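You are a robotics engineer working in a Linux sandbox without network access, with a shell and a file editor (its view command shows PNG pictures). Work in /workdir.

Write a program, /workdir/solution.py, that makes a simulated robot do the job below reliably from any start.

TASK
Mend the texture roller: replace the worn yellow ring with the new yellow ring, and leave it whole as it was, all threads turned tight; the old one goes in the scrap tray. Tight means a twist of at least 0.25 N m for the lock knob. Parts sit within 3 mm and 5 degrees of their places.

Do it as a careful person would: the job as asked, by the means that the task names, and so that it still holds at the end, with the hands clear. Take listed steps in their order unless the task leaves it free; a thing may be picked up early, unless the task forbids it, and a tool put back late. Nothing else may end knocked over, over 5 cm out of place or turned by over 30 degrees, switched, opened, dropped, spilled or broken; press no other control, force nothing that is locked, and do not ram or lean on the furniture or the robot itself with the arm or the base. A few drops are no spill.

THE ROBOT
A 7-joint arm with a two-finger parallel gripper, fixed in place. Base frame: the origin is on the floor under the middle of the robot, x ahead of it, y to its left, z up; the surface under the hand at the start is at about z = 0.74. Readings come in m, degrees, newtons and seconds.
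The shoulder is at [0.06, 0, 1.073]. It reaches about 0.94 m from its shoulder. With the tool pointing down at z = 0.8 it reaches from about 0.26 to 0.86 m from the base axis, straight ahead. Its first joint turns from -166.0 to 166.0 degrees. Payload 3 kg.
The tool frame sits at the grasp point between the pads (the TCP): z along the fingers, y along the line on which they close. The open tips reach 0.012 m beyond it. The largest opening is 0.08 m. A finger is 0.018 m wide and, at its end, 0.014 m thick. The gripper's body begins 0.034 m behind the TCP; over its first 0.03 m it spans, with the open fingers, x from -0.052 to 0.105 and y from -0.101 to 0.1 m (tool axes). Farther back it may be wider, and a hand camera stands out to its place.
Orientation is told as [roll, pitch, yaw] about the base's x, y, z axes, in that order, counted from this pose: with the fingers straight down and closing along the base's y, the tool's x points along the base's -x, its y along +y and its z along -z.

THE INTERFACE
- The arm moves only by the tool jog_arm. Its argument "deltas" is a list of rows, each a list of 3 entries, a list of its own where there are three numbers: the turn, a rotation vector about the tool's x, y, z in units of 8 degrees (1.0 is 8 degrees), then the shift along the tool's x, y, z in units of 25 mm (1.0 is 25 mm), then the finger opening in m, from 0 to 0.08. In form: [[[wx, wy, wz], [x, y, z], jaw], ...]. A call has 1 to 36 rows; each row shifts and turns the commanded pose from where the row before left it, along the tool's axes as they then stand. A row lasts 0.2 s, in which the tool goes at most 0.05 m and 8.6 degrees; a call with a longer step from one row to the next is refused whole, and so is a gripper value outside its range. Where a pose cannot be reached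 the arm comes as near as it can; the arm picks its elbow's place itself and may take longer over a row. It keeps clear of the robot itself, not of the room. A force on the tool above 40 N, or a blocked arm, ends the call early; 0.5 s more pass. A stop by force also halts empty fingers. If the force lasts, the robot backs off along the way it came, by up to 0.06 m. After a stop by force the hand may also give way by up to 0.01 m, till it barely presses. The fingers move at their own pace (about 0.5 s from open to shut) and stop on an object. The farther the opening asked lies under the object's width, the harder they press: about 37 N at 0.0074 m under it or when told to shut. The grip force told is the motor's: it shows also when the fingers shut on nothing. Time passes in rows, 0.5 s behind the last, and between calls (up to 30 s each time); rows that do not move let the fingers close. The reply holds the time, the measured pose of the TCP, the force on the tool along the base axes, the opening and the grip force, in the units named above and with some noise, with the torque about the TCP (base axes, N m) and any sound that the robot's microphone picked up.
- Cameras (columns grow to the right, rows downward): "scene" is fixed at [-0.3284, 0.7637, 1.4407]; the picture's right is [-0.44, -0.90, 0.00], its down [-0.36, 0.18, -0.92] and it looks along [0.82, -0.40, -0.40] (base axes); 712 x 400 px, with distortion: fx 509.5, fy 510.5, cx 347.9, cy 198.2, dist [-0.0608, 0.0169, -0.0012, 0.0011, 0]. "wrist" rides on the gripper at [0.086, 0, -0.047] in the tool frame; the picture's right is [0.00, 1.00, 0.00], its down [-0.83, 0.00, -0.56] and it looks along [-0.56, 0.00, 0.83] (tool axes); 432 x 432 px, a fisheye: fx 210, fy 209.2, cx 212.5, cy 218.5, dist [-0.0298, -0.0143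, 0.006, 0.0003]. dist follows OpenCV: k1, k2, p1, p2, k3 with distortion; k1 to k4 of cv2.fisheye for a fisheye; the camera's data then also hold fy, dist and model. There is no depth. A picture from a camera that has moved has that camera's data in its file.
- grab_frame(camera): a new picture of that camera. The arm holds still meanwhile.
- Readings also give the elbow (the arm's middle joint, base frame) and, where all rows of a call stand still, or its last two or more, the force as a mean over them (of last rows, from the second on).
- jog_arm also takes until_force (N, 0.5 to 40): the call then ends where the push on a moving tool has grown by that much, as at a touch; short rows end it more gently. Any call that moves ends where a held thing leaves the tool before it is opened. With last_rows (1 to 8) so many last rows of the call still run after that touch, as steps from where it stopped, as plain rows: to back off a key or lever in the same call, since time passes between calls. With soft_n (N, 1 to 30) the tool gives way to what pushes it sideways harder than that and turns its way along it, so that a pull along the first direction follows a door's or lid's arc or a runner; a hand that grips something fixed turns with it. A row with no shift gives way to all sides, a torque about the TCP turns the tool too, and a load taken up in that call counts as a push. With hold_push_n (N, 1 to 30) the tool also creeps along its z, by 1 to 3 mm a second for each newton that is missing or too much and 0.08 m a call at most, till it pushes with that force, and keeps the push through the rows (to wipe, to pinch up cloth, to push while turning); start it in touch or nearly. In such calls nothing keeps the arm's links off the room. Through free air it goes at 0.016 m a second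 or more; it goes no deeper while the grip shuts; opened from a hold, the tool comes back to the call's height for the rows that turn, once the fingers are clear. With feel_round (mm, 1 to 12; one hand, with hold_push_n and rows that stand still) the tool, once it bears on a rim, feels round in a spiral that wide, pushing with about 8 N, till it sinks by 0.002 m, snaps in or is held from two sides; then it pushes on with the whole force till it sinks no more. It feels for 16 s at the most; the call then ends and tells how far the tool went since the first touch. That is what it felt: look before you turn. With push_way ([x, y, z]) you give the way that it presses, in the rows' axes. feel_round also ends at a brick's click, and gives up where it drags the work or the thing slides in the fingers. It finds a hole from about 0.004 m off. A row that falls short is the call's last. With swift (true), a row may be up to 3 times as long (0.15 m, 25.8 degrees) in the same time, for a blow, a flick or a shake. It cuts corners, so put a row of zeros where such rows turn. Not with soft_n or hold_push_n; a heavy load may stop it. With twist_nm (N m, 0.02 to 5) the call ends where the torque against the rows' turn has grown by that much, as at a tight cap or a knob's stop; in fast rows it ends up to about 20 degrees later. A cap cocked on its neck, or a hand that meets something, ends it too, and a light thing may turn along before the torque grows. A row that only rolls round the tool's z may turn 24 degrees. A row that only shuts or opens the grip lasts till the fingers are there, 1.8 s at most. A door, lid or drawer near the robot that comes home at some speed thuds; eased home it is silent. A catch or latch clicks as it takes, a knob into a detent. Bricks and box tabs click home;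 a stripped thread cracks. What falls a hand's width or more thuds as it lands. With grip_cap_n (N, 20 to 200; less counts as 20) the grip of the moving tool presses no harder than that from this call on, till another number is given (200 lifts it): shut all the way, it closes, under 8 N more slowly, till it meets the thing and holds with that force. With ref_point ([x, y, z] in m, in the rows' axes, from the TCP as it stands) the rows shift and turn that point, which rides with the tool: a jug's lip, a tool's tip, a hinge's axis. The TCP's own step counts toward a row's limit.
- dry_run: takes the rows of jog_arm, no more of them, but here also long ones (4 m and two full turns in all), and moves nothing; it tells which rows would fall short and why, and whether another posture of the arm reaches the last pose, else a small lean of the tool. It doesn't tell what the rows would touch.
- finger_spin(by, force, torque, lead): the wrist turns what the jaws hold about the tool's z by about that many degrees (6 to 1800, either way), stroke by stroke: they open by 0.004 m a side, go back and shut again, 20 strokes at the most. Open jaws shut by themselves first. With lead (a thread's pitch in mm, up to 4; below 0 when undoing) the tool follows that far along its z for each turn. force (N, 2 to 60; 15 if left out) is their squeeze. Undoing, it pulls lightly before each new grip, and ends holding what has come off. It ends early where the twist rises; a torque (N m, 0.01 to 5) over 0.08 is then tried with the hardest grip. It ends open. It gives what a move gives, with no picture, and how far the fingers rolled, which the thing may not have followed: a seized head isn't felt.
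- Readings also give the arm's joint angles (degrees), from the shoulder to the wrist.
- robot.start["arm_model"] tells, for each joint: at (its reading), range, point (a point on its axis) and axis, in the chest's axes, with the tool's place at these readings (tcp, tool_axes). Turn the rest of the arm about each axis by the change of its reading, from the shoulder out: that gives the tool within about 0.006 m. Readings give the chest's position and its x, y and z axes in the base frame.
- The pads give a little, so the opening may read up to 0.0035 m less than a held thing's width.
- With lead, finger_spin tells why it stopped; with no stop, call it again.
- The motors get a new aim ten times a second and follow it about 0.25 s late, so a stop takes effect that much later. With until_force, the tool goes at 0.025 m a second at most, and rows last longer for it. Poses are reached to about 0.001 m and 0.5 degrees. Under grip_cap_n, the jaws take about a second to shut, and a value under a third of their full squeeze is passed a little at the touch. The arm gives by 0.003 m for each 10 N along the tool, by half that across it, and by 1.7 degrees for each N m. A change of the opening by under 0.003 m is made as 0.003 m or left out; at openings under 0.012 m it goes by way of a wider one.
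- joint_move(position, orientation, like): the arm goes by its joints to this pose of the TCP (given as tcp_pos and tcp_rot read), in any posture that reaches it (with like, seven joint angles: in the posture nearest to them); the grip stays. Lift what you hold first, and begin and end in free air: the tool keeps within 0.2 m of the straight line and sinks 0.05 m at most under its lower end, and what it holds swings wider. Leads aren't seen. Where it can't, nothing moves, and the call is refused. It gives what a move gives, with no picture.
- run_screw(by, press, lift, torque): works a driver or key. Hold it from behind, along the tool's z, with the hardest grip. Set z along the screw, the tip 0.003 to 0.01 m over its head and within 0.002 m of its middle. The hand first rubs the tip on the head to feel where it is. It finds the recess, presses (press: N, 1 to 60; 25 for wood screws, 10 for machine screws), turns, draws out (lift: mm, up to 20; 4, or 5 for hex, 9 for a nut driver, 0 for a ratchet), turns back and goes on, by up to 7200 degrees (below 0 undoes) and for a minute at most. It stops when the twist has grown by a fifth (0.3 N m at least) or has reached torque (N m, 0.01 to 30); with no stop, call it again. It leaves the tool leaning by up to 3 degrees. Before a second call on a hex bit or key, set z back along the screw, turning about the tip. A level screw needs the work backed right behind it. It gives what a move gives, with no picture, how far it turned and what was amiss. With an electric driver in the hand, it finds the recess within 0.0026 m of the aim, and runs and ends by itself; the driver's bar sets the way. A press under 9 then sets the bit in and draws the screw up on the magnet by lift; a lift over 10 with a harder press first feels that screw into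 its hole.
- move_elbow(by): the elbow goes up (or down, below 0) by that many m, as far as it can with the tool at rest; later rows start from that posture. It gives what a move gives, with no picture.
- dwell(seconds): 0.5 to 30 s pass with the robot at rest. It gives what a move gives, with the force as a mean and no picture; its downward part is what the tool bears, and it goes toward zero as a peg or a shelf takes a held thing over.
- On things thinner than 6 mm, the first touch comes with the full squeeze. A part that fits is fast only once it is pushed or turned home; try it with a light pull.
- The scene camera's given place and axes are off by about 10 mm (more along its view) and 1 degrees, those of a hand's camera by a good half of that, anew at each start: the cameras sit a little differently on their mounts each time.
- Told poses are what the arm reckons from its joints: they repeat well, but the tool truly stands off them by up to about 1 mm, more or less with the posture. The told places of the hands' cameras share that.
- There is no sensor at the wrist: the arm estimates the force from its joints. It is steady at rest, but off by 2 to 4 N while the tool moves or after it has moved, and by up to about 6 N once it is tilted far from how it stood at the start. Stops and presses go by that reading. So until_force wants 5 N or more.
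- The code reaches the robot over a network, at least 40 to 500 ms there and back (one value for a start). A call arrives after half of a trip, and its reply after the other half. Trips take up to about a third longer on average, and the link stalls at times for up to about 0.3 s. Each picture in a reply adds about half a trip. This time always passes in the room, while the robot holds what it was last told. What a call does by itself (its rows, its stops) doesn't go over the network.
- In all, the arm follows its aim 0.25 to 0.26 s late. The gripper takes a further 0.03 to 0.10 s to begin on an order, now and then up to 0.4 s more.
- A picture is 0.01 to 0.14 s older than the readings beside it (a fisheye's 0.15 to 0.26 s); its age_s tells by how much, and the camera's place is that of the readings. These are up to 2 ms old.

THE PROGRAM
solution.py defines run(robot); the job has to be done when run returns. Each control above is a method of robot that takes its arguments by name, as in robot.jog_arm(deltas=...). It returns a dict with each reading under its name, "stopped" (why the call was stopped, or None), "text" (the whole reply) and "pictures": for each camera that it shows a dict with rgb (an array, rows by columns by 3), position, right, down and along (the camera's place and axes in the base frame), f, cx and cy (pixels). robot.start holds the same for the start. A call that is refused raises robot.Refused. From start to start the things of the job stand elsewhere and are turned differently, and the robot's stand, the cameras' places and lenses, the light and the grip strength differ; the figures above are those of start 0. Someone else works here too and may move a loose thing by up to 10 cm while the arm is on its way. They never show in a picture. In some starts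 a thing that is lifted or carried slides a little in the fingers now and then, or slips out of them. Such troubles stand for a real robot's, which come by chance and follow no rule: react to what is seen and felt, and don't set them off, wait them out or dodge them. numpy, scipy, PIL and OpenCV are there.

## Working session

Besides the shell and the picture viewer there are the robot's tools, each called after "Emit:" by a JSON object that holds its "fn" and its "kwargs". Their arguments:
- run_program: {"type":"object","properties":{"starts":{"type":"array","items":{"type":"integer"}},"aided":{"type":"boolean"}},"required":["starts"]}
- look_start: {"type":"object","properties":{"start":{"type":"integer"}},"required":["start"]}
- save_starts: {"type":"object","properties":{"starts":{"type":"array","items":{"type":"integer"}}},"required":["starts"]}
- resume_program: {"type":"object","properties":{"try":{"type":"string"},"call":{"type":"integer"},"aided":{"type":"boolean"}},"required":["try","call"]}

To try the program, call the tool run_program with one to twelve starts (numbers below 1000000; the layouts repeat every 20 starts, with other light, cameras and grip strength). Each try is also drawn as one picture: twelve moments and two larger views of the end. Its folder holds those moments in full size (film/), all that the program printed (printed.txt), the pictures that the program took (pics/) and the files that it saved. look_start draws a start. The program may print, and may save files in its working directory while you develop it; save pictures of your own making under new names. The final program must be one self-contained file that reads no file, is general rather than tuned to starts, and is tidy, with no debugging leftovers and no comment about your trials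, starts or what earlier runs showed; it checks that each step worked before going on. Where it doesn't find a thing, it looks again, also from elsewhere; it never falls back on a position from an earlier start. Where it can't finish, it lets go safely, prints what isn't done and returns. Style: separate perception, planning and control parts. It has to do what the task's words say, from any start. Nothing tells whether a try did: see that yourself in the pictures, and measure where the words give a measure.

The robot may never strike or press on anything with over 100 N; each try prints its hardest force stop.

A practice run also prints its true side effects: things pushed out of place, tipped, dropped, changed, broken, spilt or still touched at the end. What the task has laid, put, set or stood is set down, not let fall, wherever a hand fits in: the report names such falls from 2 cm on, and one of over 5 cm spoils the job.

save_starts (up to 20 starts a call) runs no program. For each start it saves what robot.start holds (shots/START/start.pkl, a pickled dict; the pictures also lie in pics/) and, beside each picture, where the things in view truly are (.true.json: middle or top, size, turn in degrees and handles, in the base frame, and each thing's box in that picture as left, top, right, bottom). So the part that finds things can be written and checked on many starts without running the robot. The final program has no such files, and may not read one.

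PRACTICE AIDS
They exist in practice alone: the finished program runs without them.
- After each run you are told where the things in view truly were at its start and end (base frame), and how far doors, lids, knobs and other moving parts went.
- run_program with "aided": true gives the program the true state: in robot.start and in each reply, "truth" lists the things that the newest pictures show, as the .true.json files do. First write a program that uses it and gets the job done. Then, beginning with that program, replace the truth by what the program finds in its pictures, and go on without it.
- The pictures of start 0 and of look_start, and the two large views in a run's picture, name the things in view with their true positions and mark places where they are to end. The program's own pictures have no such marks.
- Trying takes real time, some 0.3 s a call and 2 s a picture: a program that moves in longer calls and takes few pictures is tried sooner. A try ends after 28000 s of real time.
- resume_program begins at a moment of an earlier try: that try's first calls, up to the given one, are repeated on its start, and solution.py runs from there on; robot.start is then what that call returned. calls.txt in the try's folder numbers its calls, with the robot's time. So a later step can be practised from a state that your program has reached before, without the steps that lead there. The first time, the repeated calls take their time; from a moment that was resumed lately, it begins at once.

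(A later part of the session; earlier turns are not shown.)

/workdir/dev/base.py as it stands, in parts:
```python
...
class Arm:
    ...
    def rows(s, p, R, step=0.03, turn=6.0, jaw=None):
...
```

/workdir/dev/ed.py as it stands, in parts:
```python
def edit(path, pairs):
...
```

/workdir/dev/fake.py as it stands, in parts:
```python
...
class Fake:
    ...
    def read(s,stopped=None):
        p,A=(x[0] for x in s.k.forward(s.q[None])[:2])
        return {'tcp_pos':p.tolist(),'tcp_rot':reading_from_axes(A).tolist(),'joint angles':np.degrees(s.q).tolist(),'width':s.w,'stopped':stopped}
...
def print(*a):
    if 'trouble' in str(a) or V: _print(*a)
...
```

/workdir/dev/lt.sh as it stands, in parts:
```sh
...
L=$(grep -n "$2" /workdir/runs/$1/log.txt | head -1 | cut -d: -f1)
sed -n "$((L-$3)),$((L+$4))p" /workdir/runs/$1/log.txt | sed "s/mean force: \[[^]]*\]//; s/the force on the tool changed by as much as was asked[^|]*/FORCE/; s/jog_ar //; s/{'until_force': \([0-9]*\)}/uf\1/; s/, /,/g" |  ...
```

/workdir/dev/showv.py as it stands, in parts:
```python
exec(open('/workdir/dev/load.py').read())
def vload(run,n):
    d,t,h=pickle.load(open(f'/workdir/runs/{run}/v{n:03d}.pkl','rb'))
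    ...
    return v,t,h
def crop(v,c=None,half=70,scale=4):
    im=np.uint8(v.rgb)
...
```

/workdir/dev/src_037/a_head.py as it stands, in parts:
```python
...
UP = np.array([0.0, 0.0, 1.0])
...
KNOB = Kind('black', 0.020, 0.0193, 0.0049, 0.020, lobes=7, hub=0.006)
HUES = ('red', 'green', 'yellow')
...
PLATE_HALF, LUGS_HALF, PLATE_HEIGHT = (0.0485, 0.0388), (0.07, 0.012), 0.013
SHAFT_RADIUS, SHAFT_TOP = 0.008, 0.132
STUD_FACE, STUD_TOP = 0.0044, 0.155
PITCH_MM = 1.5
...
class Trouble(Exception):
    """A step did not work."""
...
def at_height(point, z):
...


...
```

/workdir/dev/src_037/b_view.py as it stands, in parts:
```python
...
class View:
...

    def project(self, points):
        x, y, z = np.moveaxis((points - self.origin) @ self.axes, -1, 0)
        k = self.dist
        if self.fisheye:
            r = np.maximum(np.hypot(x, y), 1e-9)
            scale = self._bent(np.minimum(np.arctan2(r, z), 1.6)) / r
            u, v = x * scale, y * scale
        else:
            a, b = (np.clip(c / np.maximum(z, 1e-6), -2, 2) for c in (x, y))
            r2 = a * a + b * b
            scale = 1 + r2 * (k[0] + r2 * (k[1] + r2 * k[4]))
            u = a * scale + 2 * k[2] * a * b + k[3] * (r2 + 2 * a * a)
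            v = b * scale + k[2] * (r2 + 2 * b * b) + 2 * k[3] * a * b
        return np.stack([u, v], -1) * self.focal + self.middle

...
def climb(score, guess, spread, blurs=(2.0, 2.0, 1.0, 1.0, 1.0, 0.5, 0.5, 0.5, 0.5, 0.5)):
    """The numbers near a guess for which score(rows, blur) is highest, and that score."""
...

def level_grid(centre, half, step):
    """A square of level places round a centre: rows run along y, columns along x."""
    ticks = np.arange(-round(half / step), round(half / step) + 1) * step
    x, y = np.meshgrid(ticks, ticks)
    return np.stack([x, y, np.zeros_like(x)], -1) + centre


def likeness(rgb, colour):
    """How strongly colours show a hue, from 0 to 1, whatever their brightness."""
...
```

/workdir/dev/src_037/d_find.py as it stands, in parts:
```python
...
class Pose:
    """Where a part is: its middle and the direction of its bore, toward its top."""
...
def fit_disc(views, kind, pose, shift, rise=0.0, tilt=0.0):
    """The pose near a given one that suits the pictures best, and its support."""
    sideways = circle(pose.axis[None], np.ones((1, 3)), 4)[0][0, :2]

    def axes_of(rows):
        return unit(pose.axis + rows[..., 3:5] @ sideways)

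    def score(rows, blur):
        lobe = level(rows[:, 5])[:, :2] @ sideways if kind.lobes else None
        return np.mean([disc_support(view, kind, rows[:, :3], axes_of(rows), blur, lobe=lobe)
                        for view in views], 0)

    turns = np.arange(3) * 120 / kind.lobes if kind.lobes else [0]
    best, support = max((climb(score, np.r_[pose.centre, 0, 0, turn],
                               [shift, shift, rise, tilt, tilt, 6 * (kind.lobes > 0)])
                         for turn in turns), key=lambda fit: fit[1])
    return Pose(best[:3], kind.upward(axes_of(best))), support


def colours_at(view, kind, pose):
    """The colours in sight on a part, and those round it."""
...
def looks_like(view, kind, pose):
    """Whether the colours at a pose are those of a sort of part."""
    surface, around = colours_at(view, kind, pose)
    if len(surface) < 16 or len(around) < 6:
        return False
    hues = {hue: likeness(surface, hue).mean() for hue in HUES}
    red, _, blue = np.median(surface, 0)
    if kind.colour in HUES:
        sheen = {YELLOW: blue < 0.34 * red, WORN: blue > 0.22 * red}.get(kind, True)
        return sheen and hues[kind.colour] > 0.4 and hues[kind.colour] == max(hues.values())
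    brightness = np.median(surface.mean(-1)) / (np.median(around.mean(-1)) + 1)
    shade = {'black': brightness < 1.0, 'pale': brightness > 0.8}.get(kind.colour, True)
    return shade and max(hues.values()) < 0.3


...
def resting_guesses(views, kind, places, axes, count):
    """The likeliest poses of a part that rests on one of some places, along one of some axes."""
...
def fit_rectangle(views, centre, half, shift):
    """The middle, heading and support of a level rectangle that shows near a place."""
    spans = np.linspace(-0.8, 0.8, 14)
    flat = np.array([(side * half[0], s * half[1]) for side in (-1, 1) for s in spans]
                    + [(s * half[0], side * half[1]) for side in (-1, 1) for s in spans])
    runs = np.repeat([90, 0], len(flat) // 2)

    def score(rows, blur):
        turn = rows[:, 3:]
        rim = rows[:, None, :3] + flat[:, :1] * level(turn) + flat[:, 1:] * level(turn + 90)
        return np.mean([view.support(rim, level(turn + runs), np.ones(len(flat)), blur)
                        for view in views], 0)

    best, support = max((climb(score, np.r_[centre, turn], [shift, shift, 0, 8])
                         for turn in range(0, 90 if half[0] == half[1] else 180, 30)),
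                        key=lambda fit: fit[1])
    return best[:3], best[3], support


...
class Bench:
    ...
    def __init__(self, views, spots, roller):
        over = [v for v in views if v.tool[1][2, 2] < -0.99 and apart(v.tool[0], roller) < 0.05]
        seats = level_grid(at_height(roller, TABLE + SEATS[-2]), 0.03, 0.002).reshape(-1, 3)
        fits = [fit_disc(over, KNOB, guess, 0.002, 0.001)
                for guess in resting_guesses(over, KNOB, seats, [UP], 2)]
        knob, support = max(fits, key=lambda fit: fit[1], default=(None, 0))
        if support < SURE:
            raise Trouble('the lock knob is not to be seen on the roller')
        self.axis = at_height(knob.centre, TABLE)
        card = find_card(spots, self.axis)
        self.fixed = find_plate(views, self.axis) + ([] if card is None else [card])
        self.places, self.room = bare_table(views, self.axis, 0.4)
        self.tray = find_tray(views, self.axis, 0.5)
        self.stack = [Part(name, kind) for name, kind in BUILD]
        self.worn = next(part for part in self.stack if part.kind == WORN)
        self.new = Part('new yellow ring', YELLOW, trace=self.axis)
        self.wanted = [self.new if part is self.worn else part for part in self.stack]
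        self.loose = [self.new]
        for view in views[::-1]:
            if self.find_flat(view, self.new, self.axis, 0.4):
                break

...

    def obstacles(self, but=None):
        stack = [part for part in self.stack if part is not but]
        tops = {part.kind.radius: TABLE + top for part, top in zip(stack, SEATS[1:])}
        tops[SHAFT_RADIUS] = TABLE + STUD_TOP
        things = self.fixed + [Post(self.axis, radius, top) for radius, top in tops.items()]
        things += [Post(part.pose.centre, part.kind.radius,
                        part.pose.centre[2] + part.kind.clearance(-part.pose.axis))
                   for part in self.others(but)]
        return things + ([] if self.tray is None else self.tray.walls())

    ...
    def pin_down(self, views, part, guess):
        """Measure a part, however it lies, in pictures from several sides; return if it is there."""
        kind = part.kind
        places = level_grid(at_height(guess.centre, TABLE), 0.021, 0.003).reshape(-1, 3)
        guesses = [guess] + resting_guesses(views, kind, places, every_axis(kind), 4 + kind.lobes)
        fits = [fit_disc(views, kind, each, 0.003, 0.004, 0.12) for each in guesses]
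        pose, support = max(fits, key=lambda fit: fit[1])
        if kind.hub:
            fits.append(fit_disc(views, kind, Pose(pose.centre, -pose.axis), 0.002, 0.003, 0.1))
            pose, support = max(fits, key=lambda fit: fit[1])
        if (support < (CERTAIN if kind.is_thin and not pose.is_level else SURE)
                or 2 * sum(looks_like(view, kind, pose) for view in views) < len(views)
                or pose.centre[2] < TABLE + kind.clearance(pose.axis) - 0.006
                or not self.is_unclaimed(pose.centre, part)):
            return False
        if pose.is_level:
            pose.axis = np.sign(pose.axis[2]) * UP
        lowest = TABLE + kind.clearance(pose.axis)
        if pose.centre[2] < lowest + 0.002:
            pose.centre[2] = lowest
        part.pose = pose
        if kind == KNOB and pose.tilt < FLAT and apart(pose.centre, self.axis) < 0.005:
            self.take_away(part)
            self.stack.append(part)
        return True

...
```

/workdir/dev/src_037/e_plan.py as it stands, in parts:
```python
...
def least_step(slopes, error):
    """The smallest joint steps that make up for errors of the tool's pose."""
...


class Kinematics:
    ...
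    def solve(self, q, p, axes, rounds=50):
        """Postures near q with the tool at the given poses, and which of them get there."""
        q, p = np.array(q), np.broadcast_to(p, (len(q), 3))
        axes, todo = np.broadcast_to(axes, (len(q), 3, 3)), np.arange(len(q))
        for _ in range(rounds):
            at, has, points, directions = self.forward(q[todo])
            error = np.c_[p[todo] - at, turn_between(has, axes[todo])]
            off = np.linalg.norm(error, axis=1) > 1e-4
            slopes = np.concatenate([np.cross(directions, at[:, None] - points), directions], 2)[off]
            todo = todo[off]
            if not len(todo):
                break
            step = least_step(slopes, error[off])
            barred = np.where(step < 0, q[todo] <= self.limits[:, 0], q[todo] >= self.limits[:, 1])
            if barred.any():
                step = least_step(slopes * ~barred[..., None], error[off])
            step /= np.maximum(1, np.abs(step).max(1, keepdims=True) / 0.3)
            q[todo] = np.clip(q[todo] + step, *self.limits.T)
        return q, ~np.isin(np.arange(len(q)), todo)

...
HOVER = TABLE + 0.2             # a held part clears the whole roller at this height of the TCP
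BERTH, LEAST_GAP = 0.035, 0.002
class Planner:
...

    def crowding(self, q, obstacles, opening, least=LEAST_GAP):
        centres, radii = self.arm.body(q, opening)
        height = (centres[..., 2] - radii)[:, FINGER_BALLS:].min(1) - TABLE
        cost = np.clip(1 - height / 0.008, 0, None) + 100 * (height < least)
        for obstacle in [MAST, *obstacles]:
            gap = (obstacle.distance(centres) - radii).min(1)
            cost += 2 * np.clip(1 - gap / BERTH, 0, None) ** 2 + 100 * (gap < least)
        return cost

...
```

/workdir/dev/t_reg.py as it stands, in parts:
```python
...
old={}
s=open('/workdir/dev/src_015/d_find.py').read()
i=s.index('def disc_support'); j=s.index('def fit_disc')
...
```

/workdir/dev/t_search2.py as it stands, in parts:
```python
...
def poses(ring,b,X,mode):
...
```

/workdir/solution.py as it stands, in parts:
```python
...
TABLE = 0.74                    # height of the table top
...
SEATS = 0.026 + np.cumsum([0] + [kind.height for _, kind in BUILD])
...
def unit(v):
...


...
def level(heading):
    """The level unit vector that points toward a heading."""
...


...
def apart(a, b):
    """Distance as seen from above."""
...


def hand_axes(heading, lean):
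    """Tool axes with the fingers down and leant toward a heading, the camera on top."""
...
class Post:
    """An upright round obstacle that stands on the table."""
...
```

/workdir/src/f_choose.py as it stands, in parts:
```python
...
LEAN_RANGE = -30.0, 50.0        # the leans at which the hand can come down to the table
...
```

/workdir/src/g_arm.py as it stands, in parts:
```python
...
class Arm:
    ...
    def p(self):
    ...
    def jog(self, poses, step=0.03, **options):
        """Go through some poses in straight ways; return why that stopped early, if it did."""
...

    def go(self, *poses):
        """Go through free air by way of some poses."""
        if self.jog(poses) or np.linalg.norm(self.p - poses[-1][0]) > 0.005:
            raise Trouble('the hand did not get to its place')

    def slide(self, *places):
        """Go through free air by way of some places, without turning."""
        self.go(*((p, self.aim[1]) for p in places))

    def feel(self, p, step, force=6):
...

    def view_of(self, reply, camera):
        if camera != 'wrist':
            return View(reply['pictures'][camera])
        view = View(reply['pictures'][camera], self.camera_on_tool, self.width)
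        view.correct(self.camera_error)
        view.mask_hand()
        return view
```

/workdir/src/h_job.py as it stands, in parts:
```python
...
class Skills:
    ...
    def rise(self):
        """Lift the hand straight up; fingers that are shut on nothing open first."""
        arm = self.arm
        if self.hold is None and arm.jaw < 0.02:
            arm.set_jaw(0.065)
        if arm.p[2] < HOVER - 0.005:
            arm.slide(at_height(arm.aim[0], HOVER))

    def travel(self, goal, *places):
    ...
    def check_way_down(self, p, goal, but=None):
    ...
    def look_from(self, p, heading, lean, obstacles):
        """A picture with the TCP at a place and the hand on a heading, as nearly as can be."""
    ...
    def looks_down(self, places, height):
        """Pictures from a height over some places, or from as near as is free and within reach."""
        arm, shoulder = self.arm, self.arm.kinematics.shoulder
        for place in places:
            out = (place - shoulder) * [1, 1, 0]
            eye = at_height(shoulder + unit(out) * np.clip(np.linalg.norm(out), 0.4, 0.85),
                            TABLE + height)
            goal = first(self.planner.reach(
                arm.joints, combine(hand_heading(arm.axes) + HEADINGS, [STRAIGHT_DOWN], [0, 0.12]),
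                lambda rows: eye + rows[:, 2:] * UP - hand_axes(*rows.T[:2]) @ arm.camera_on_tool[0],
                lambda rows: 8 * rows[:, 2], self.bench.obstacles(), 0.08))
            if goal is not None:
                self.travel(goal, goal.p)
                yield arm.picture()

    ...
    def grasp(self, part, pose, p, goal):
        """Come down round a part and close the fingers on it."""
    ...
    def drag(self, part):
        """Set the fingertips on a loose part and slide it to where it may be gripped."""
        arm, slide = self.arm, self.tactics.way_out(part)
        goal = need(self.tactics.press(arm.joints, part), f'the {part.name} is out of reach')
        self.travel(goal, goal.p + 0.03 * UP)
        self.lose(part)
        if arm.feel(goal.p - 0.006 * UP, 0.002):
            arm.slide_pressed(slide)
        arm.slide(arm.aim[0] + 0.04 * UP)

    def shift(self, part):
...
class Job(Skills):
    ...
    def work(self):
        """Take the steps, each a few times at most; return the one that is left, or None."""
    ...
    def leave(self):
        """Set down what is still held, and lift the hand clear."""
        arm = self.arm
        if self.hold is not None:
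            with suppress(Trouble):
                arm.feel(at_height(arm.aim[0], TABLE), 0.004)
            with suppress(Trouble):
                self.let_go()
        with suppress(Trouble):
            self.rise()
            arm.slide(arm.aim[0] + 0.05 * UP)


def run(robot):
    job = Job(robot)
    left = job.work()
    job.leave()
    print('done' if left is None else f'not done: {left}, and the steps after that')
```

```bash
cd /workdir; grep -v "fit_disc pin\|plan bring\|low_route None" runs/040_start452/log.txt | sed "s/mean force: \[[^]]*\]//; s/the force on the tool changed by as much as was asked[^|]*/FORCE/" | cut -c1-200 | sed -n '54,130p'; python3 dev/showv.py 040_start452 21 25 29
```

```text
     plan spots [222.894   0.      0.067] cost 0.52 [ 0.067 -0.597  0.756] [ -94.   39.    4.  114.   -6.   27. -128.]
     plan spots [222.894   0.      0.067] cost 0.53 [ 0.067 -0.573  0.756] [ -94.   36.    4.  120.   -6.   24. -128.]
     plan spots [222.894   0.      0.067] cost 0.53 [ 0.067 -0.645  0.756] [ -94.   44.    4.  103.   -5.   33. -129.]
     plan spots [222.894   0.      0.091] cost 0.55 [ 0.091 -0.597  0.756] [ -92.   39.    4.  114.   -6.   27. -126.]
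     plan spots [222.894   0.      0.067] cost 0.55 [ 0.067 -0.549  0.756] [ -94.   34.    4.  125.   -7.   22. -128.]
     plan spots [222.894   0.      0.067] cost 0.55 [ 0.067 -0.669  0.756] [ -93.   48.    4.   96.   -5.   36. -129.]
     plan spots [222.894   0.      0.091] cost 0.56 [ 0.091 -0.693  0.756] [ -91.   51.    4.   89.   -5.   40. -128.]
     plan spots [222.894   0.      0.091] cost 0.56 [ 0.091 -0.621  0.756] [ -92.   42.    4.  109.   -6.   30. -126.]
     plan spots [222.894   0.      0.091] cost 0.56 [ 0.091 -0.645  0.756] [ -91.   45.    4.  103.   -5.   33. -127.]
     plan spots [222.894   0.      0.091] cost 0.56 [ 0.091 -0.669  0.756] [ -91.   48.    4.   96.   -5.   36. -127.]
     plan spots [222.894   0.      0.043] cost 0.57 [ 0.043 -0.621  0.756] [ -96.   42.    4.  109.   -6.   30. -131.]
     plan spots [222.894   0.      0.043] cost 0.57 [ 0.043 -0.597  0.756] [ -96.   39.    4.  114.   -6.   27. -131.]
     plan spots [222.894   0.      0.091] cost 0.58 [ 0.091 -0.573  0.756] [ -92.   36.    4.  120.   -6.   24. -126.]
     plan spots [222.894   0.      0.043] cost 0.58 [ 0.043 -0.645  0.756] [ -96.   45.    4.  103.   -5.   33. -131.]
     plan spots [222.894   0.      0.043] cost 0.58 [ 0.043 -0.573  0.756] [ -96.   36.    4.  120.   -6.   24. -130.]
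     plan spots [177.894   0.      0.067] cost 0.59 [ 0.067 -0.597  0.756] [-85.  39.  -4. 114.   5.  27. -91.]
     plan spots [222.894   0.      0.067] cost 0.59 [ 0.067 -0.693  0.756] [ -93.   51.    4.   90.   -5.   39. -130.]
     plan spots [177.894   0.      0.067] cost 0.59 [ 0.067 -0.621  0.756] [-85.  42.  -4. 109.   5.  30. -91.]
     plan spots [222.894   0.      0.067] cost 0.60 [ 0.067 -0.525  0.756] [ -95.   32.    4.  130.   -7.   19. -127.]
     plan spots [222.894   0.      0.091] cost 0.60 [ 0.091 -0.717  0.756] [ -91.   55.    4.   82.   -5.   43. -128.]
     plan spots [177.894   0.      0.067] cost 0.60 [ 0.067 -0.573  0.756] [-85.  36.  -4. 120.   5.  24. -91.]
     plan spots [177.894   0.      0.067] cost 0.60 [ 0.067 -0.645  0.756] [-85.  44.  -4. 103.   6.  33. -91.]
     plan spots [222.894   0.      0.043] cost 0.61 [ 0.043 -0.549  0.756] [ -97.   34.    4.  125.   -6.   22. -130.]
     plan spots [222.894   0.      0.043] cost 0.61 [ 0.043 -0.669  0.756] [ -95.   48.    4.   96.   -5.   36. -131.]
     plan spots [177.894   0.      0.067] cost 0.62 [ 0.067 -0.549  0.756] [-85.  34.  -3. 125.   5.  22. -91.]
     plan spots [222.894   0.      0.115] cost 0.62 [ 0.115 -0.717  0.756] [ -89.   55.    4.   81.   -5.   44. -126.]
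     plan spots [177.894   0.      0.067] cost 0.63 [ 0.067 -0.669  0.756] [-89.  48.   0.  96.   0.  36. -87.]
     plan spots [267.894   0.      0.067] cost 0.63 [ 0.067 -0.597  0.756] [-102.   40.   12.  114.  -17.   28. -166.]
     plan spots [222.894   0.      0.115] cost 0.63 [ 0.115 -0.741  0.756] [ -89.   60.    4.   72.   -4.   48. -127.]
     plan spots [267.894   0.      0.067] cost 0.63 [ 0.067 -0.621  0.756] [-102.   42.   12.  108.  -16.   31. -167.]
     plan spots [222.894   0.      0.019] cost 0.63 [ 0.019 -0.621  0.756] [ -98.   42.    4.  108.   -5.   30. -133.]
     plan spots [222.894   0.      0.019] cost 0.63 [ 0.019 -0.597  0.756] [ -98.   39.    4.  114.   -6.   27. -133.]
     plan spots [177.894   0.      0.091] cost 0.63 [ 0.091 -0.693  0.756] [-87.  51.   0.  89.   0.  39. -85.]
     plan spots [222.894   0.      0.091] cost 0.63 [ 0.091 -0.549  0.756] [ -92.   34.    4.  125.   -7.   22. -125.]
     plan spots [267.894   0.      0.067] cost 0.64 [ 0.067 -0.573  0.756] [-103.   37.   12.  119.  -17.   25. -165.]
     plan spots [177.894   0.      0.091] cost 0.64 [ 0.091 -0.597  0.756] [-83.  39.  -4. 114.   5.  27. -89.]
     plan spots [177.894   0.      0.043] cost 0.64 [ 0.043 -0.597  0.756] [-88.  39.  -4. 114.   5.  27. -93.]
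     plan spots [222.894   0.      0.043] cost 0.64 [ 0.043 -0.525  0.756] [ -97.   32.    4.  130.   -7.   19. -130.]
     plan spots [177.894   0.      0.043] cost 0.64 [ 0.043 -0.621  0.756] [-87.  42.  -4. 109.   5.  30. -93.]
     plan spots [222.894   0.      0.019] cost 0.64 [ 0.019 -0.645  0.756] [ -98.   45.    4.  102.   -5.   33. -133.]
     plan spots [267.894   0.      0.067] cost 0.64 [ 0.067 -0.645  0.756] [-101.   45.   12.  102.  -16.   34. -167.]
     plan spots [222.894   0.      0.019] cost 0.64 [ 0.019 -0.573  0.756] [ -99.   36.    4.  119.   -6.   24. -133.]
     plan spots [222.894   0.      0.043] cost 0.64 [ 0.043 -0.693  0.756] [ -95.   51.    4.   89.   -5.   40. -132.]
     plan spots [222.894   0.      0.067] cost 0.64 [ 0.067 -0.717  0.756] [ -93.   55.    4.   82.   -5.   43. -130.]
     plan spots [222.894   0.      0.115] cost 0.64 [ 0.115 -0.669  0.756] [ -89.   48.    4.   96.   -5.   36. -125.]
     plan spots [177.894   0.      0.043] cost 0.64 [ 0.043 -0.573  0.756] [-88.  36.  -4. 120.   5.  24. -93.]
     plan spots [177.894   0.      0.091] cost 0.65 [ 0.091 -0.669  0.756] [-87.  48.   0.  96.   0.  36. -85.]
     plan spots [177.894   0.      0.043] cost 0.65 [ 0.043 -0.645  0.756] [-87.  45.  -4. 103.   6.  33. -93.]
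     plan spots [177.894   0.      0.091] cost 0.65 [ 0.091 -0.645  0.756] [-83.  45.  -4. 103.   6.  33. -89.]
     plan spots [222.894   0.      0.115] cost 0.65 [ 0.115 -0.693  0.756] [ -89.   52.    4.   89.   -5.   40. -126.]
     plan spots [177.894   0.      0.091] cost 0.65 [ 0.091 -0.621  0.756] [-83.  42.  -4. 109.   5.  30. -89.]
     plan spots [222.894   0.      0.115] cost 0.65 [ 0.115 -0.621  0.756] [ -90.   42.    4.  108.   -6.   30. -124.]
     plan spots [267.894   0.      0.067] cost 0.65 [ 0.067 -0.549  0.756] [-103.   35.   12.  124.  -18.   23. -165.]
     plan spots [222.894   0.      0.115] cost 0.65 [ 0.115 -0.645  0.756] [ -89.   45.    4.  102.   -6.   33. -125.]
     plan spots [222.894   0.      0.067] cost 0.66 [ 0.067 -0.501  0.756] [ -95.   29.    4.  134.   -8.   16. -127.]
     plan spots [267.894   0.      0.091] cost 0.66 [ 0.091 -0.693  0.756] [ -98.   52.   12.   89.  -15.   40. -167.]
     plan spots [177.894   0.      0.067] cost 0.66 [ 0.067 -0.525  0.756] [-85.  31.  -3. 130.   5.  19. -91.]
     plan spots [177.894   0.      0.067] cost 0.66 [ 0.067 -0.693  0.756] [-89.  51.   0.  90.   0.  39. -87.]
     plan spots [177.894   0.      0.043] cost 0.66 [ 0.043 -0.549  0.756] [-88.  34.  -3. 125.   5.  22. -93.]
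     plan spots [222.894   0.      0.019] cost 0.66 [ 0.019 -0.549  0.756] [ -99.   34.    4.  124.   -6.   22. -133.]
     plan spots [222.894   0.      0.019] cost 0.66 [ 0.019 -0.669  0.756] [ -97.   48.    4.   96.   -5.   36. -133.]
     plan spots [267.894   0.      0.067] cost 0.66 [ 0.067 -0.669  0.756] [-101.   49.   12.   96.  -15.   37. -168.]
     plan spots [177.894   0.      0.091] cost 0.66 [ 0.091 -0.573  0.756] [-83.  36.  -4. 120.   5.  24. -88.]
     plan spots [222.894   0.      0.091] cost 0.67 [ 0.091 -0.741  0.756] [ -90.   60.    4.   73.   -4.   48. -128.]
     plan spots [177.894   0.      0.091] cost 0.67 [ 0.091 -0.717  0.756] [-88.  55.   0.  82.   0.  43. -85.]
     plan spots [267.894   0.      0.091] cost 0.67 [ 0.091 -0.669  0.756] [ -99.   49.   12.   96.  -15.   37. -166.]
     plan spots [177.894   0.      0.043] cost 0.67 [ 0.043 -0.669  0.756] [-91.  48.   0.  96.   0.  36. -89.]
     plan spots [177.894   0.      0.019] cost 0.68 [ 0.019 -0.597  0.756] [-90.  39.  -4. 114.   5.  27. -95.]
     plan spots [177.894   0.      0.019] cost 0.68 [ 0.019 -0.621  0.756] [-90.  42.  -4. 108.   5.  30. -95.]
     plan spots [267.894   0.      0.091] cost 0.69 [ 0.091 -0.597  0.756] [-100.   40.   12.  114.  -17.   28. -164.]
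     plan spots [267.894   0.      0.067] cost 0.69 [ 0.067 -0.525  0.756] [-103.   32.   12.  129.  -18.   20. -164.]
     plan spots [177.894   0.      0.043] cost 0.69 [ 0.043 -0.525  0.756] [-88.  31.  -3. 130.   5.  19. -93.]
     plan spots [222.894   0.     -0.005] cost 0.69 [-0.005 -0.621  0.756] [-100.   42.    4.  108.   -5.   30. -135.]
     plan spots [267.894   0.      0.043] cost 0.69 [ 0.043 -0.597  0.756] [-105.   40.   12.  114.  -17.   28. -168.]
     plan spots [222.894   0.     -0.005] cost 0.69 [-0.005 -0.597  0.756] [-101.   39.    4.  114.   -6.   27. -135.]
     plan spots [177.894   0.      0.019] cost 0.69 [ 0.019 -0.573  0.756] [-90.  36.  -4. 119.   5.  24. -96.]
     plan spots [267.894   0.      0.091] cost 0.69 [ 0.091 -0.717  0.756] [ -88.   55.    0.   82.    0.   43. -175.]
```

View /workdir/view/z.png

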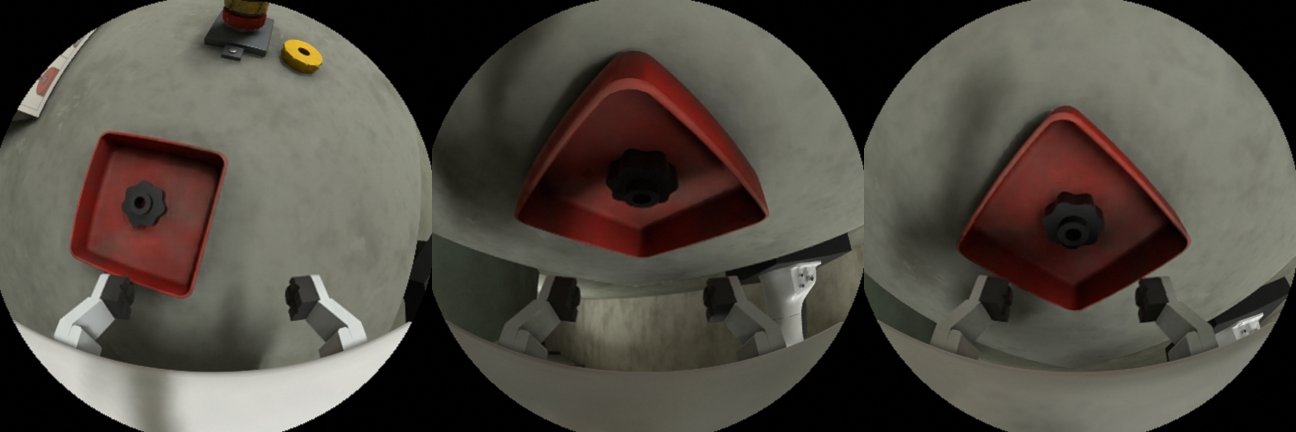

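```bash
cd /workdir; cat > /tmp/t.py <<'EOF'
__name__='y'
exec(open('/workdir/dev/showv.py').read())
for n in (21,25,29):
    v,t,h=vload('040_start452',n)
    pose=Pose(np.array([0.4613,-0.4387,0.7539]),-UP); pose,s=fit_disc([v],KNOB,pose,0.002)
    su,ar=colours_at(v,KNOB,pose); print(n,s,len(su),len(ar),np.median(su,0),np.median(ar,0),{h:likeness(su,h).mean() for h in HUES},looks_like(v,KNOB,pose))
EOF
python3 /tmp/t.py; grep -v "fit_disc pin\|plan bring\|plan spots\|low_route None" runs/040_start452/log.txt | sed "s/mean force: \[[^]]*\]//; s/the force on the tool changed by as much as was asked[^|]*/FORCE/" | cut -c1-170 | sed -n '53,130p' | grep -v "jog_ar"
```

```text
21 0.5501951271158825 48 24 [46.0582 44.699  44.1491] [113.0189  55.1591  48.9689] {'red': np.float32(0.0058500967), 'green': np.float32(0.0), 'yellow': np.float32(0.001616022)} True
25 0.4222425179943117 48 24 [17.4731 12.4258 11.3313] [53.4877 18.9161 14.7708] {'red': np.float32(0.44840035), 'green': np.float32(0.0), 'yellow': np.float32(0.07051972)} False
29 0.5413274941063644 48 24 [17.4715 15.9253 15.3125] [62.9051 31.6836 26.5692] {'red': np.float32(0.15882604), 'green': np.float32(0.0), 'yellow': np.float32(0.00054851413)} True
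38 PICTURE [ -92.   34.    2.  110.    4.   38. -121.]
     fit_disc look_at_hold black 0.28 moved [ 0.2 -0.3  1.1] tilt 5.1 lock knob err [ 0.7  0.6 -5.4] tilt 180 
     blend [ 0.4  1.  -1.4] lock knob err [-1.6 -0.2 -5.1] tilt 180 
-- call 41
## take off the end flange
     plan grip [-135.   46.] cost 1.54 [ 0.253 -0.603  0.889] [-71.  27.   7. 114. -73.  48. -54.]
45 PICTURE [-54.  22. -12. 115. -62.  45. -63.]
     fit_disc confirm yellow 0.45 moved [0.9 0.7 0. ] tilt 0.0  
     fit_disc confirm black 0.41 moved [2.4 2.2 0. ] tilt 0.0  
     find_stud [-1.51 -1.09  0.  ] 
     low_route [ 0.252 -0.603  0.931] [ 0.255 -0.528  0.931] [ 0.257 -0.488  0.816] [ 0.262 -0.382  0.816] 
54 PICTURE [-46.  26.  -4. 128. -35.  65. -23.]
     fit_disc look_at_hold metal 0.65 moved [ 0.1 -0.  -0.1] tilt 0.3  
     blend [1.8 0.  1.6]  
-- call 57
## take off the upper red ring
     plan grip [-165.   46.] cost 1.34 [ 0.253 -0.604  0.872] [-54.  38.  -9.  99. -44.  65. -50.]
61 PICTURE [-53.  31.  -9.  99. -43.  70. -54.]
     fit_disc confirm black 0.41 moved [ 0.  -0.1  0. ] tilt 0.0  
     find_stud [0.13 0.17 0.  ] 
     low_route [ 0.254 -0.604  0.934] [ 0.132 -0.536  0.934] [ 0.097 -0.516  0.819] [ 0.069 -0.5    0.819] 
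70 PICTURE [-60.  24. -19. 132. -63.  44. -36.]
     fit_disc look_at_hold red 0.57 moved [ 0.  0. -0.] tilt 0.5  
     blend [-0.1  0.5  1.7]  
     fit_disc confirm black 0.31 moved [-2.7  4.5  0. ] tilt 0.0  
## done
```

```bash
cd /workdir; cat > /tmp/e2.py <<'EOF'
exec(open('/workdir/dev/ed.py').read())
edit('d_find.py',[('''    """Whether the colours at a pose are those of a sort of part."""
''','''    """Whether the colours at a pose are those of a sort of part.

    A part without a hue of its own may be tinged by what it lies on.
    """
'''),('''    return shade and max(hues.values()) < 0.3
''','''    return shade and all(hues[hue] < 0.3 + 0.4 * likeness(around, hue).mean() for hue in HUES)
''')])
edit('g_arm.py',[('''    def go(self, *poses):
        """Go through free air by way of some poses."""
        if self.jog(poses) or np.linalg.norm(self.p - poses[-1][0]) > 0.005:
            raise Trouble('the hand did not get to its place')

    def slide(self, *places):
        """Go through free air by way of some places, without turning."""
        self.go(*((p, self.aim[1]) for p in places))
''','''    def go(self, *poses, within=0.005):
        """Go through free air by way of some poses."""
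        if self.jog(poses) or np.linalg.norm(self.p - poses[-1][0]) > within:
            raise Trouble('the hand did not get to its place')

    def slide(self, *places):
        """Go through free air by way of some places, without turning."""
        self.go(*((p, self.aim[1]) for p in places))

    def lift(self, height):
        """Go straight up to about a height."""
        self.go((at_height(self.aim[0], height), self.aim[1]), within=0.015)
''')])
edit('h_job.py',[('''            arm.slide(at_height(arm.aim[0], HOVER))
''','''            arm.lift(HOVER)
'''),('''        arm.slide(arm.aim[0] + 0.04 * UP)
''','''        arm.lift(arm.p[2] + 0.04)
'''),('''            arm.slide(arm.aim[0] + 0.05 * UP)
''','''            arm.lift(arm.p[2] + 0.05)
'''),('''    left = job.work()
    job.leave()
''','''    try:
        left = job.work()
    finally:
        job.leave()
''')])
EOF
python3 /tmp/e2.py; python3 /tmp/t.py; awk 'length>100{print FILENAME":"FNR": "length": "$0}' src/*.py; python3 -m pyflakes --version 2>/dev/null; python3 -m pycodestyle --version 2>/dev/null; python3 -m flake8 --version 2>/dev/null
```

```text
21 0.5501951271158825 48 24 [46.0582 44.699  44.1491] [113.0189  55.1591  48.9689] {'red': np.float32(0.0058500967), 'green': np.float32(0.0), 'yellow': np.float32(0.001616022)} True
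25 0.4222425179943117 48 24 [17.4731 12.4258 11.3313] [53.4877 18.9161 14.7708] {'red': np.float32(0.44840035), 'green': np.float32(0.0), 'yellow': np.float32(0.07051972)} True
29 0.5413274941063644 48 24 [17.4715 15.9253 15.3125] [62.9051 31.6836 26.5692] {'red': np.float32(0.15882604), 'green': np.float32(0.0), 'yellow': np.float32(0.00054851413)} True
src/b_view.py:86: 102:         """The picture's edges: their strength, 0 to 1, times cosine and sine of twice their angle."""
src/d_find.py:70: 101:             out = np.linalg.norm(past[..., None] * unit(toward)[:, None] - under, axis=-1) > kind.rim
src/d_find.py:333: 101:         """Whether a loose part lies flat and upright on the table; the worn one also in the tray."""
src/d_find.py:366: 104:         clear = (apart(middles, self.axis) > 0.025) | (middles[..., 2] > TABLE + SEATS[len(self.stack)])
src/d_find.py:379: 101:         """Measure a part, however it lies, in pictures from several sides; return if it is there."""
src/e_plan.py:93: 101:             slopes = np.concatenate([np.cross(directions, at[:, None] - points), directions], 2)[off]
src/e_plan.py:244: 101:         """Whether the way through some poses to a goal is free and ends about as well as planned."""
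src/f_choose.py:178: 102:         leans = {np.clip(best, LEAN_RANGE[0] + less, LEAN_RANGE[1] - less / 2) for less in (0, 5, 10)}
src/h_job.py:110: 101:                 lambda rows: eye + rows[:, 2:] * UP - hand_axes(*rows.T[:2]) @ arm.camera_on_tool[0],
src/h_job.py:135: 101:             views.append(self.look_from(roller - back * level(bearing) + height * UP, bearing + turn,
src/h_job.py:183: 101:         pose, support = max((fit_disc([view], kind, Pose(expected.centre - down * UP, expected.axis),
src/h_job.py:236: 101:         if apart(part.pose.centre, expected.centre) > 0.012 or part.pose.axis @ expected.axis < 0.98:
```

```bash
cd /workdir; cat > /tmp/e3.py <<'EOF'
exec(open('/workdir/dev/ed.py').read())
edit('b_view.py',[('''"""The picture's edges: their strength, 0 to 1, times cosine and sine of twice their angle."""''',
'''"""The edges' strength, 0 to 1, times the cosine and the sine of twice their angle."""''')])
edit('d_find.py',[('''            out = np.linalg.norm(past[..., None] * unit(toward)[:, None] - under, axis=-1) > kind.rim
            lines.append((points, tangents, weights * np.where(out, 1, 1.5 * inner * (slant < 0))))
''','''            out = np.linalg.norm(past[..., None] * unit(toward)[:, None] - under, axis=-1)
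            shows = np.where(out > kind.rim, 1, 1.5 * inner * (slant < 0))
            lines.append((points, tangents, weights * shows))
'''),('''"""Whether a loose part lies flat and upright on the table; the worn one also in the tray."""''',
'''"""Whether a loose part lies upright on the table; the worn one may lie in the tray."""'''),
('''        clear = (apart(middles, self.axis) > 0.025) | (middles[..., 2] > TABLE + SEATS[len(self.stack)])
''','''        top = TABLE + SEATS[len(self.stack)]
        clear = (apart(middles, self.axis) > 0.025) | (middles[..., 2] > top)
'''),('''"""Measure a part, however it lies, in pictures from several sides; return if it is there."""''',
'''"""Measure a part, however it lies, from several sides; return whether it is there."""''')])
edit('e_plan.py',[('''            slopes = np.concatenate([np.cross(directions, at[:, None] - points), directions], 2)[off]
            todo = todo[off]
            if not len(todo):
                break
            step = least_step(slopes, error[off])
''','''            slopes = np.concatenate([np.cross(directions, at[:, None] - points), directions], 2)
            todo, slopes, error = todo[off], slopes[off], error[off]
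            if not len(todo):
                break
            step = least_step(slopes, error)
'''),('''least_step(slopes * ~barred[..., None], error[off])''','''least_step(slopes * ~barred[..., None], error)'''),
('''"""Whether the way through some poses to a goal is free and ends about as well as planned."""''',
'''"""Whether the way through some poses to a goal is free and ends about as planned."""''')])
edit('f_choose.py',[('''        leans = {np.clip(best, LEAN_RANGE[0] + less, LEAN_RANGE[1] - less / 2) for less in (0, 5, 10)}
''','''        least, most = LEAN_RANGE
        leans = {np.clip(best, least + margin, most - margin / 2) for margin in (0, 5, 10)}
''')])
edit('h_job.py',[('''        arm, shoulder = self.arm, self.arm.kinematics.shoulder
        for place in places:
''','''        arm, shoulder = self.arm, self.arm.kinematics.shoulder
        camera = arm.camera_on_tool[0]
        for place in places:
'''),('''hand_axes(*rows.T[:2]) @ arm.camera_on_tool[0],''','''hand_axes(*rows.T[:2]) @ camera,'''),
('''            views.append(self.look_from(roller - back * level(bearing) + height * UP, bearing + turn,
                                        lean, [Post(roller, 0.04, TABLE + SEATS[-1] + 0.005)]))
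''','''            views.append(self.look_from(
                roller - back * level(bearing) + height * UP, bearing + turn, lean,
                [Post(roller, 0.04, TABLE + SEATS[-1] + 0.005)]))
'''),('''        pose, support = max((fit_disc([view], kind, Pose(expected.centre - down * UP, expected.axis),
                                      0.002, 0.003) for down in (0, 0.008)), key=lambda fit: fit[1])
''','''        sunk = Pose(expected.centre - 0.008 * UP, expected.axis)
        pose, support = best_of(fit_disc([view], kind, guess, 0.002, 0.003)
                                for guess in (expected, sunk))
'''),('''        if apart(part.pose.centre, expected.centre) > 0.012 or part.pose.axis @ expected.axis < 0.98:
            return False
        p = goal.p + part.pose.centre - expected.centre
        self.check_way_down(p, goal, part)
        self.grasp(part, part.pose, p, goal)
''','''        moved = part.pose.centre - expected.centre
        if np.linalg.norm(moved[:2]) > 0.012 or part.pose.axis @ expected.axis < 0.98:
            return False
        self.check_way_down(goal.p + moved, goal, part)
        self.grasp(part, part.pose, goal.p + moved, goal)
''')])
edit('b_view.py',[('''def level_grid(centre, half, step):
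''','''def best_of(fits):
    """Of some pairs of a finding and its support, the one with the most support."""
    return max(fits, key=lambda fit: fit[1], default=(None, 0.0))


def level_grid(centre, half, step):
''')])
edit('d_find.py',[('''    best, support = max((climb(score, np.r_[pose.centre, 0, 0, turn],
                               [shift, shift, rise, tilt, tilt, 6 * (kind.lobes > 0)])
                         for turn in turns), key=lambda fit: fit[1])
''','''    spread = [shift, shift, rise, tilt, tilt, 6 if kind.lobes else 0]
    best, support = best_of(climb(score, np.r_[pose.centre, 0, 0, turn], spread) for turn in turns)
'''),('''    best, support = max((climb(score, np.r_[centre, turn], [shift, shift, 0, 8])
                         for turn in range(0, 90 if half[0] == half[1] else 180, 30)),
                        key=lambda fit: fit[1])
''','''    best, support = best_of(climb(score, np.r_[centre, turn], [shift, shift, 0, 8])
                            for turn in range(0, 90 if half[0] == half[1] else 180, 30))
'''),('''        fits = [fit_disc(over, KNOB, guess, 0.002, 0.001)
                for guess in resting_guesses(over, KNOB, seats, [UP], 2)]
        knob, support = max(fits, key=lambda fit: fit[1], default=(None, 0))
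''','''        knob, support = best_of(fit_disc(over, KNOB, guess, 0.002, 0.001)
                                for guess in resting_guesses(over, KNOB, seats, [UP], 2))
'''),('''        fits = [fit_disc(views, kind, each, 0.003, 0.004, 0.12) for each in guesses]
        pose, support = max(fits, key=lambda fit: fit[1])
        if kind.hub:
            fits.append(fit_disc(views, kind, Pose(pose.centre, -pose.axis), 0.002, 0.003, 0.1))
            pose, support = max(fits, key=lambda fit: fit[1])
''','''        pose, support = best_of(fit_disc(views, kind, each, 0.003, 0.004, 0.12) for each in guesses)
        if kind.hub:
            turned = fit_disc(views, kind, Pose(pose.centre, -pose.axis), 0.002, 0.003, 0.1)
            pose, support = best_of([(pose, support), turned])
''')])
EOF
python3 /tmp/e3.py;  awk 'length>100{print FILENAME":"FNR": "length": "$0}' src/*.py; python3 /tmp/t.py; dev/build.sh; python3 - <<'EOF'
import ast,re,collections
s=open('/workdir/solution.py').read(); t=ast.parse(s)
names=collections.Counter(re.findall(r'[A-Za-z_]\w*',s))
for n in ast.walk(t):
    if isinstance(n,(ast.FunctionDef,ast.ClassDef)) and names[n.name]<2: print('unused',n.name)
    if isinstance(n,ast.Name) and isinstance(n.ctx,ast.Store) and names[n.id]<2: print('unused var',n.id)
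    if isinstance(n,ast.alias) and names[(n.asname or n.name)]<2: print('unused import',n.name)
for f in ast.walk(t):
    if isinstance(f,ast.FunctionDef):
        st={n.id for n in ast.walk(f) if isinstance(n,ast.Name) and isinstance(n.ctx,ast.Store)}|{a.arg for a in f.args.args}
        ld={n.id for n in ast.walk(f) if isinstance(n,ast.Name) and isinstance(n.ctx,ast.Load)}
        if st-ld-{'_','self'}: print(f.name,st-ld-{'_','self'})
        if not ast.get_docstring(f) and not f.name.startswith('__') and f.end_lineno-f.lineno>5: print('nodoc',f.name)
EOF
timeout 500 python3 dev/fake.py 036_start430 036_start411
```

```text
21 0.5501951271158825 48 24 [46.0582 44.699  44.1491] [113.0189  55.1591  48.9689] {'red': np.float32(0.0058500967), 'green': np.float32(0.0), 'yellow': np.float32(0.001616022)} True
25 0.4222425179943117 48 24 [17.4731 12.4258 11.3313] [53.4877 18.9161 14.7708] {'red': np.float32(0.44840035), 'green': np.float32(0.0), 'yellow': np.float32(0.07051972)} True
29 0.5413274941063644 48 24 [17.4715 15.9253 15.3125] [62.9051 31.6836 26.5692] {'red': np.float32(0.15882604), 'green': np.float32(0.0), 'yellow': np.float32(0.00054851413)} True
2067 solution.py
unused var SHAFT_TOP
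nodoc run
nodoc project
nodoc obstacles
nodoc crowding
nodoc view_of
036_start430 None swings 2 high 33.4 s calls 150 48s
036_start411 None swings 1 high 27.8 s calls 139 30s
```

```bash
cd /workdir; cat > /tmp/e4.py <<'EOF'
exec(open('/workdir/dev/ed.py').read())
edit('a_head.py',[('SHAFT_RADIUS, SHAFT_TOP = 0.008, 0.132\n','SHAFT_RADIUS = 0.008\n')])
edit('b_view.py',[('''    def project(self, points):
''','''    def project(self, points):
        """The pixels at which places in the room show."""
''')])
edit('d_find.py',[('''    def obstacles(self, but=None):
''','''    def obstacles(self, but=None):
        """All that stands on the table, or all but one part."""
''')])
edit('e_plan.py',[('''    def crowding(self, q, obstacles, opening, least=LEAST_GAP):
''','''    def crowding(self, q, obstacles, opening, least=LEAST_GAP):
        """What postures cost for being near the table and obstacles; 100 or more if too near."""
''')])
edit('g_arm.py',[('''    def view_of(self, reply, camera):
''','''    def view_of(self, reply, camera):
        """A camera's picture in a reply; the hand camera's with its mount corrected."""
''')])
edit('h_job.py',[('''def run(robot):
''','''def run(robot):
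    """Do the job; whatever comes of it, end with the hand empty and clear."""
''')])
EOF
python3 /tmp/e4.py; dev/build.sh; cp -r src dev/src_042
```

```text
2072 solution.py
```

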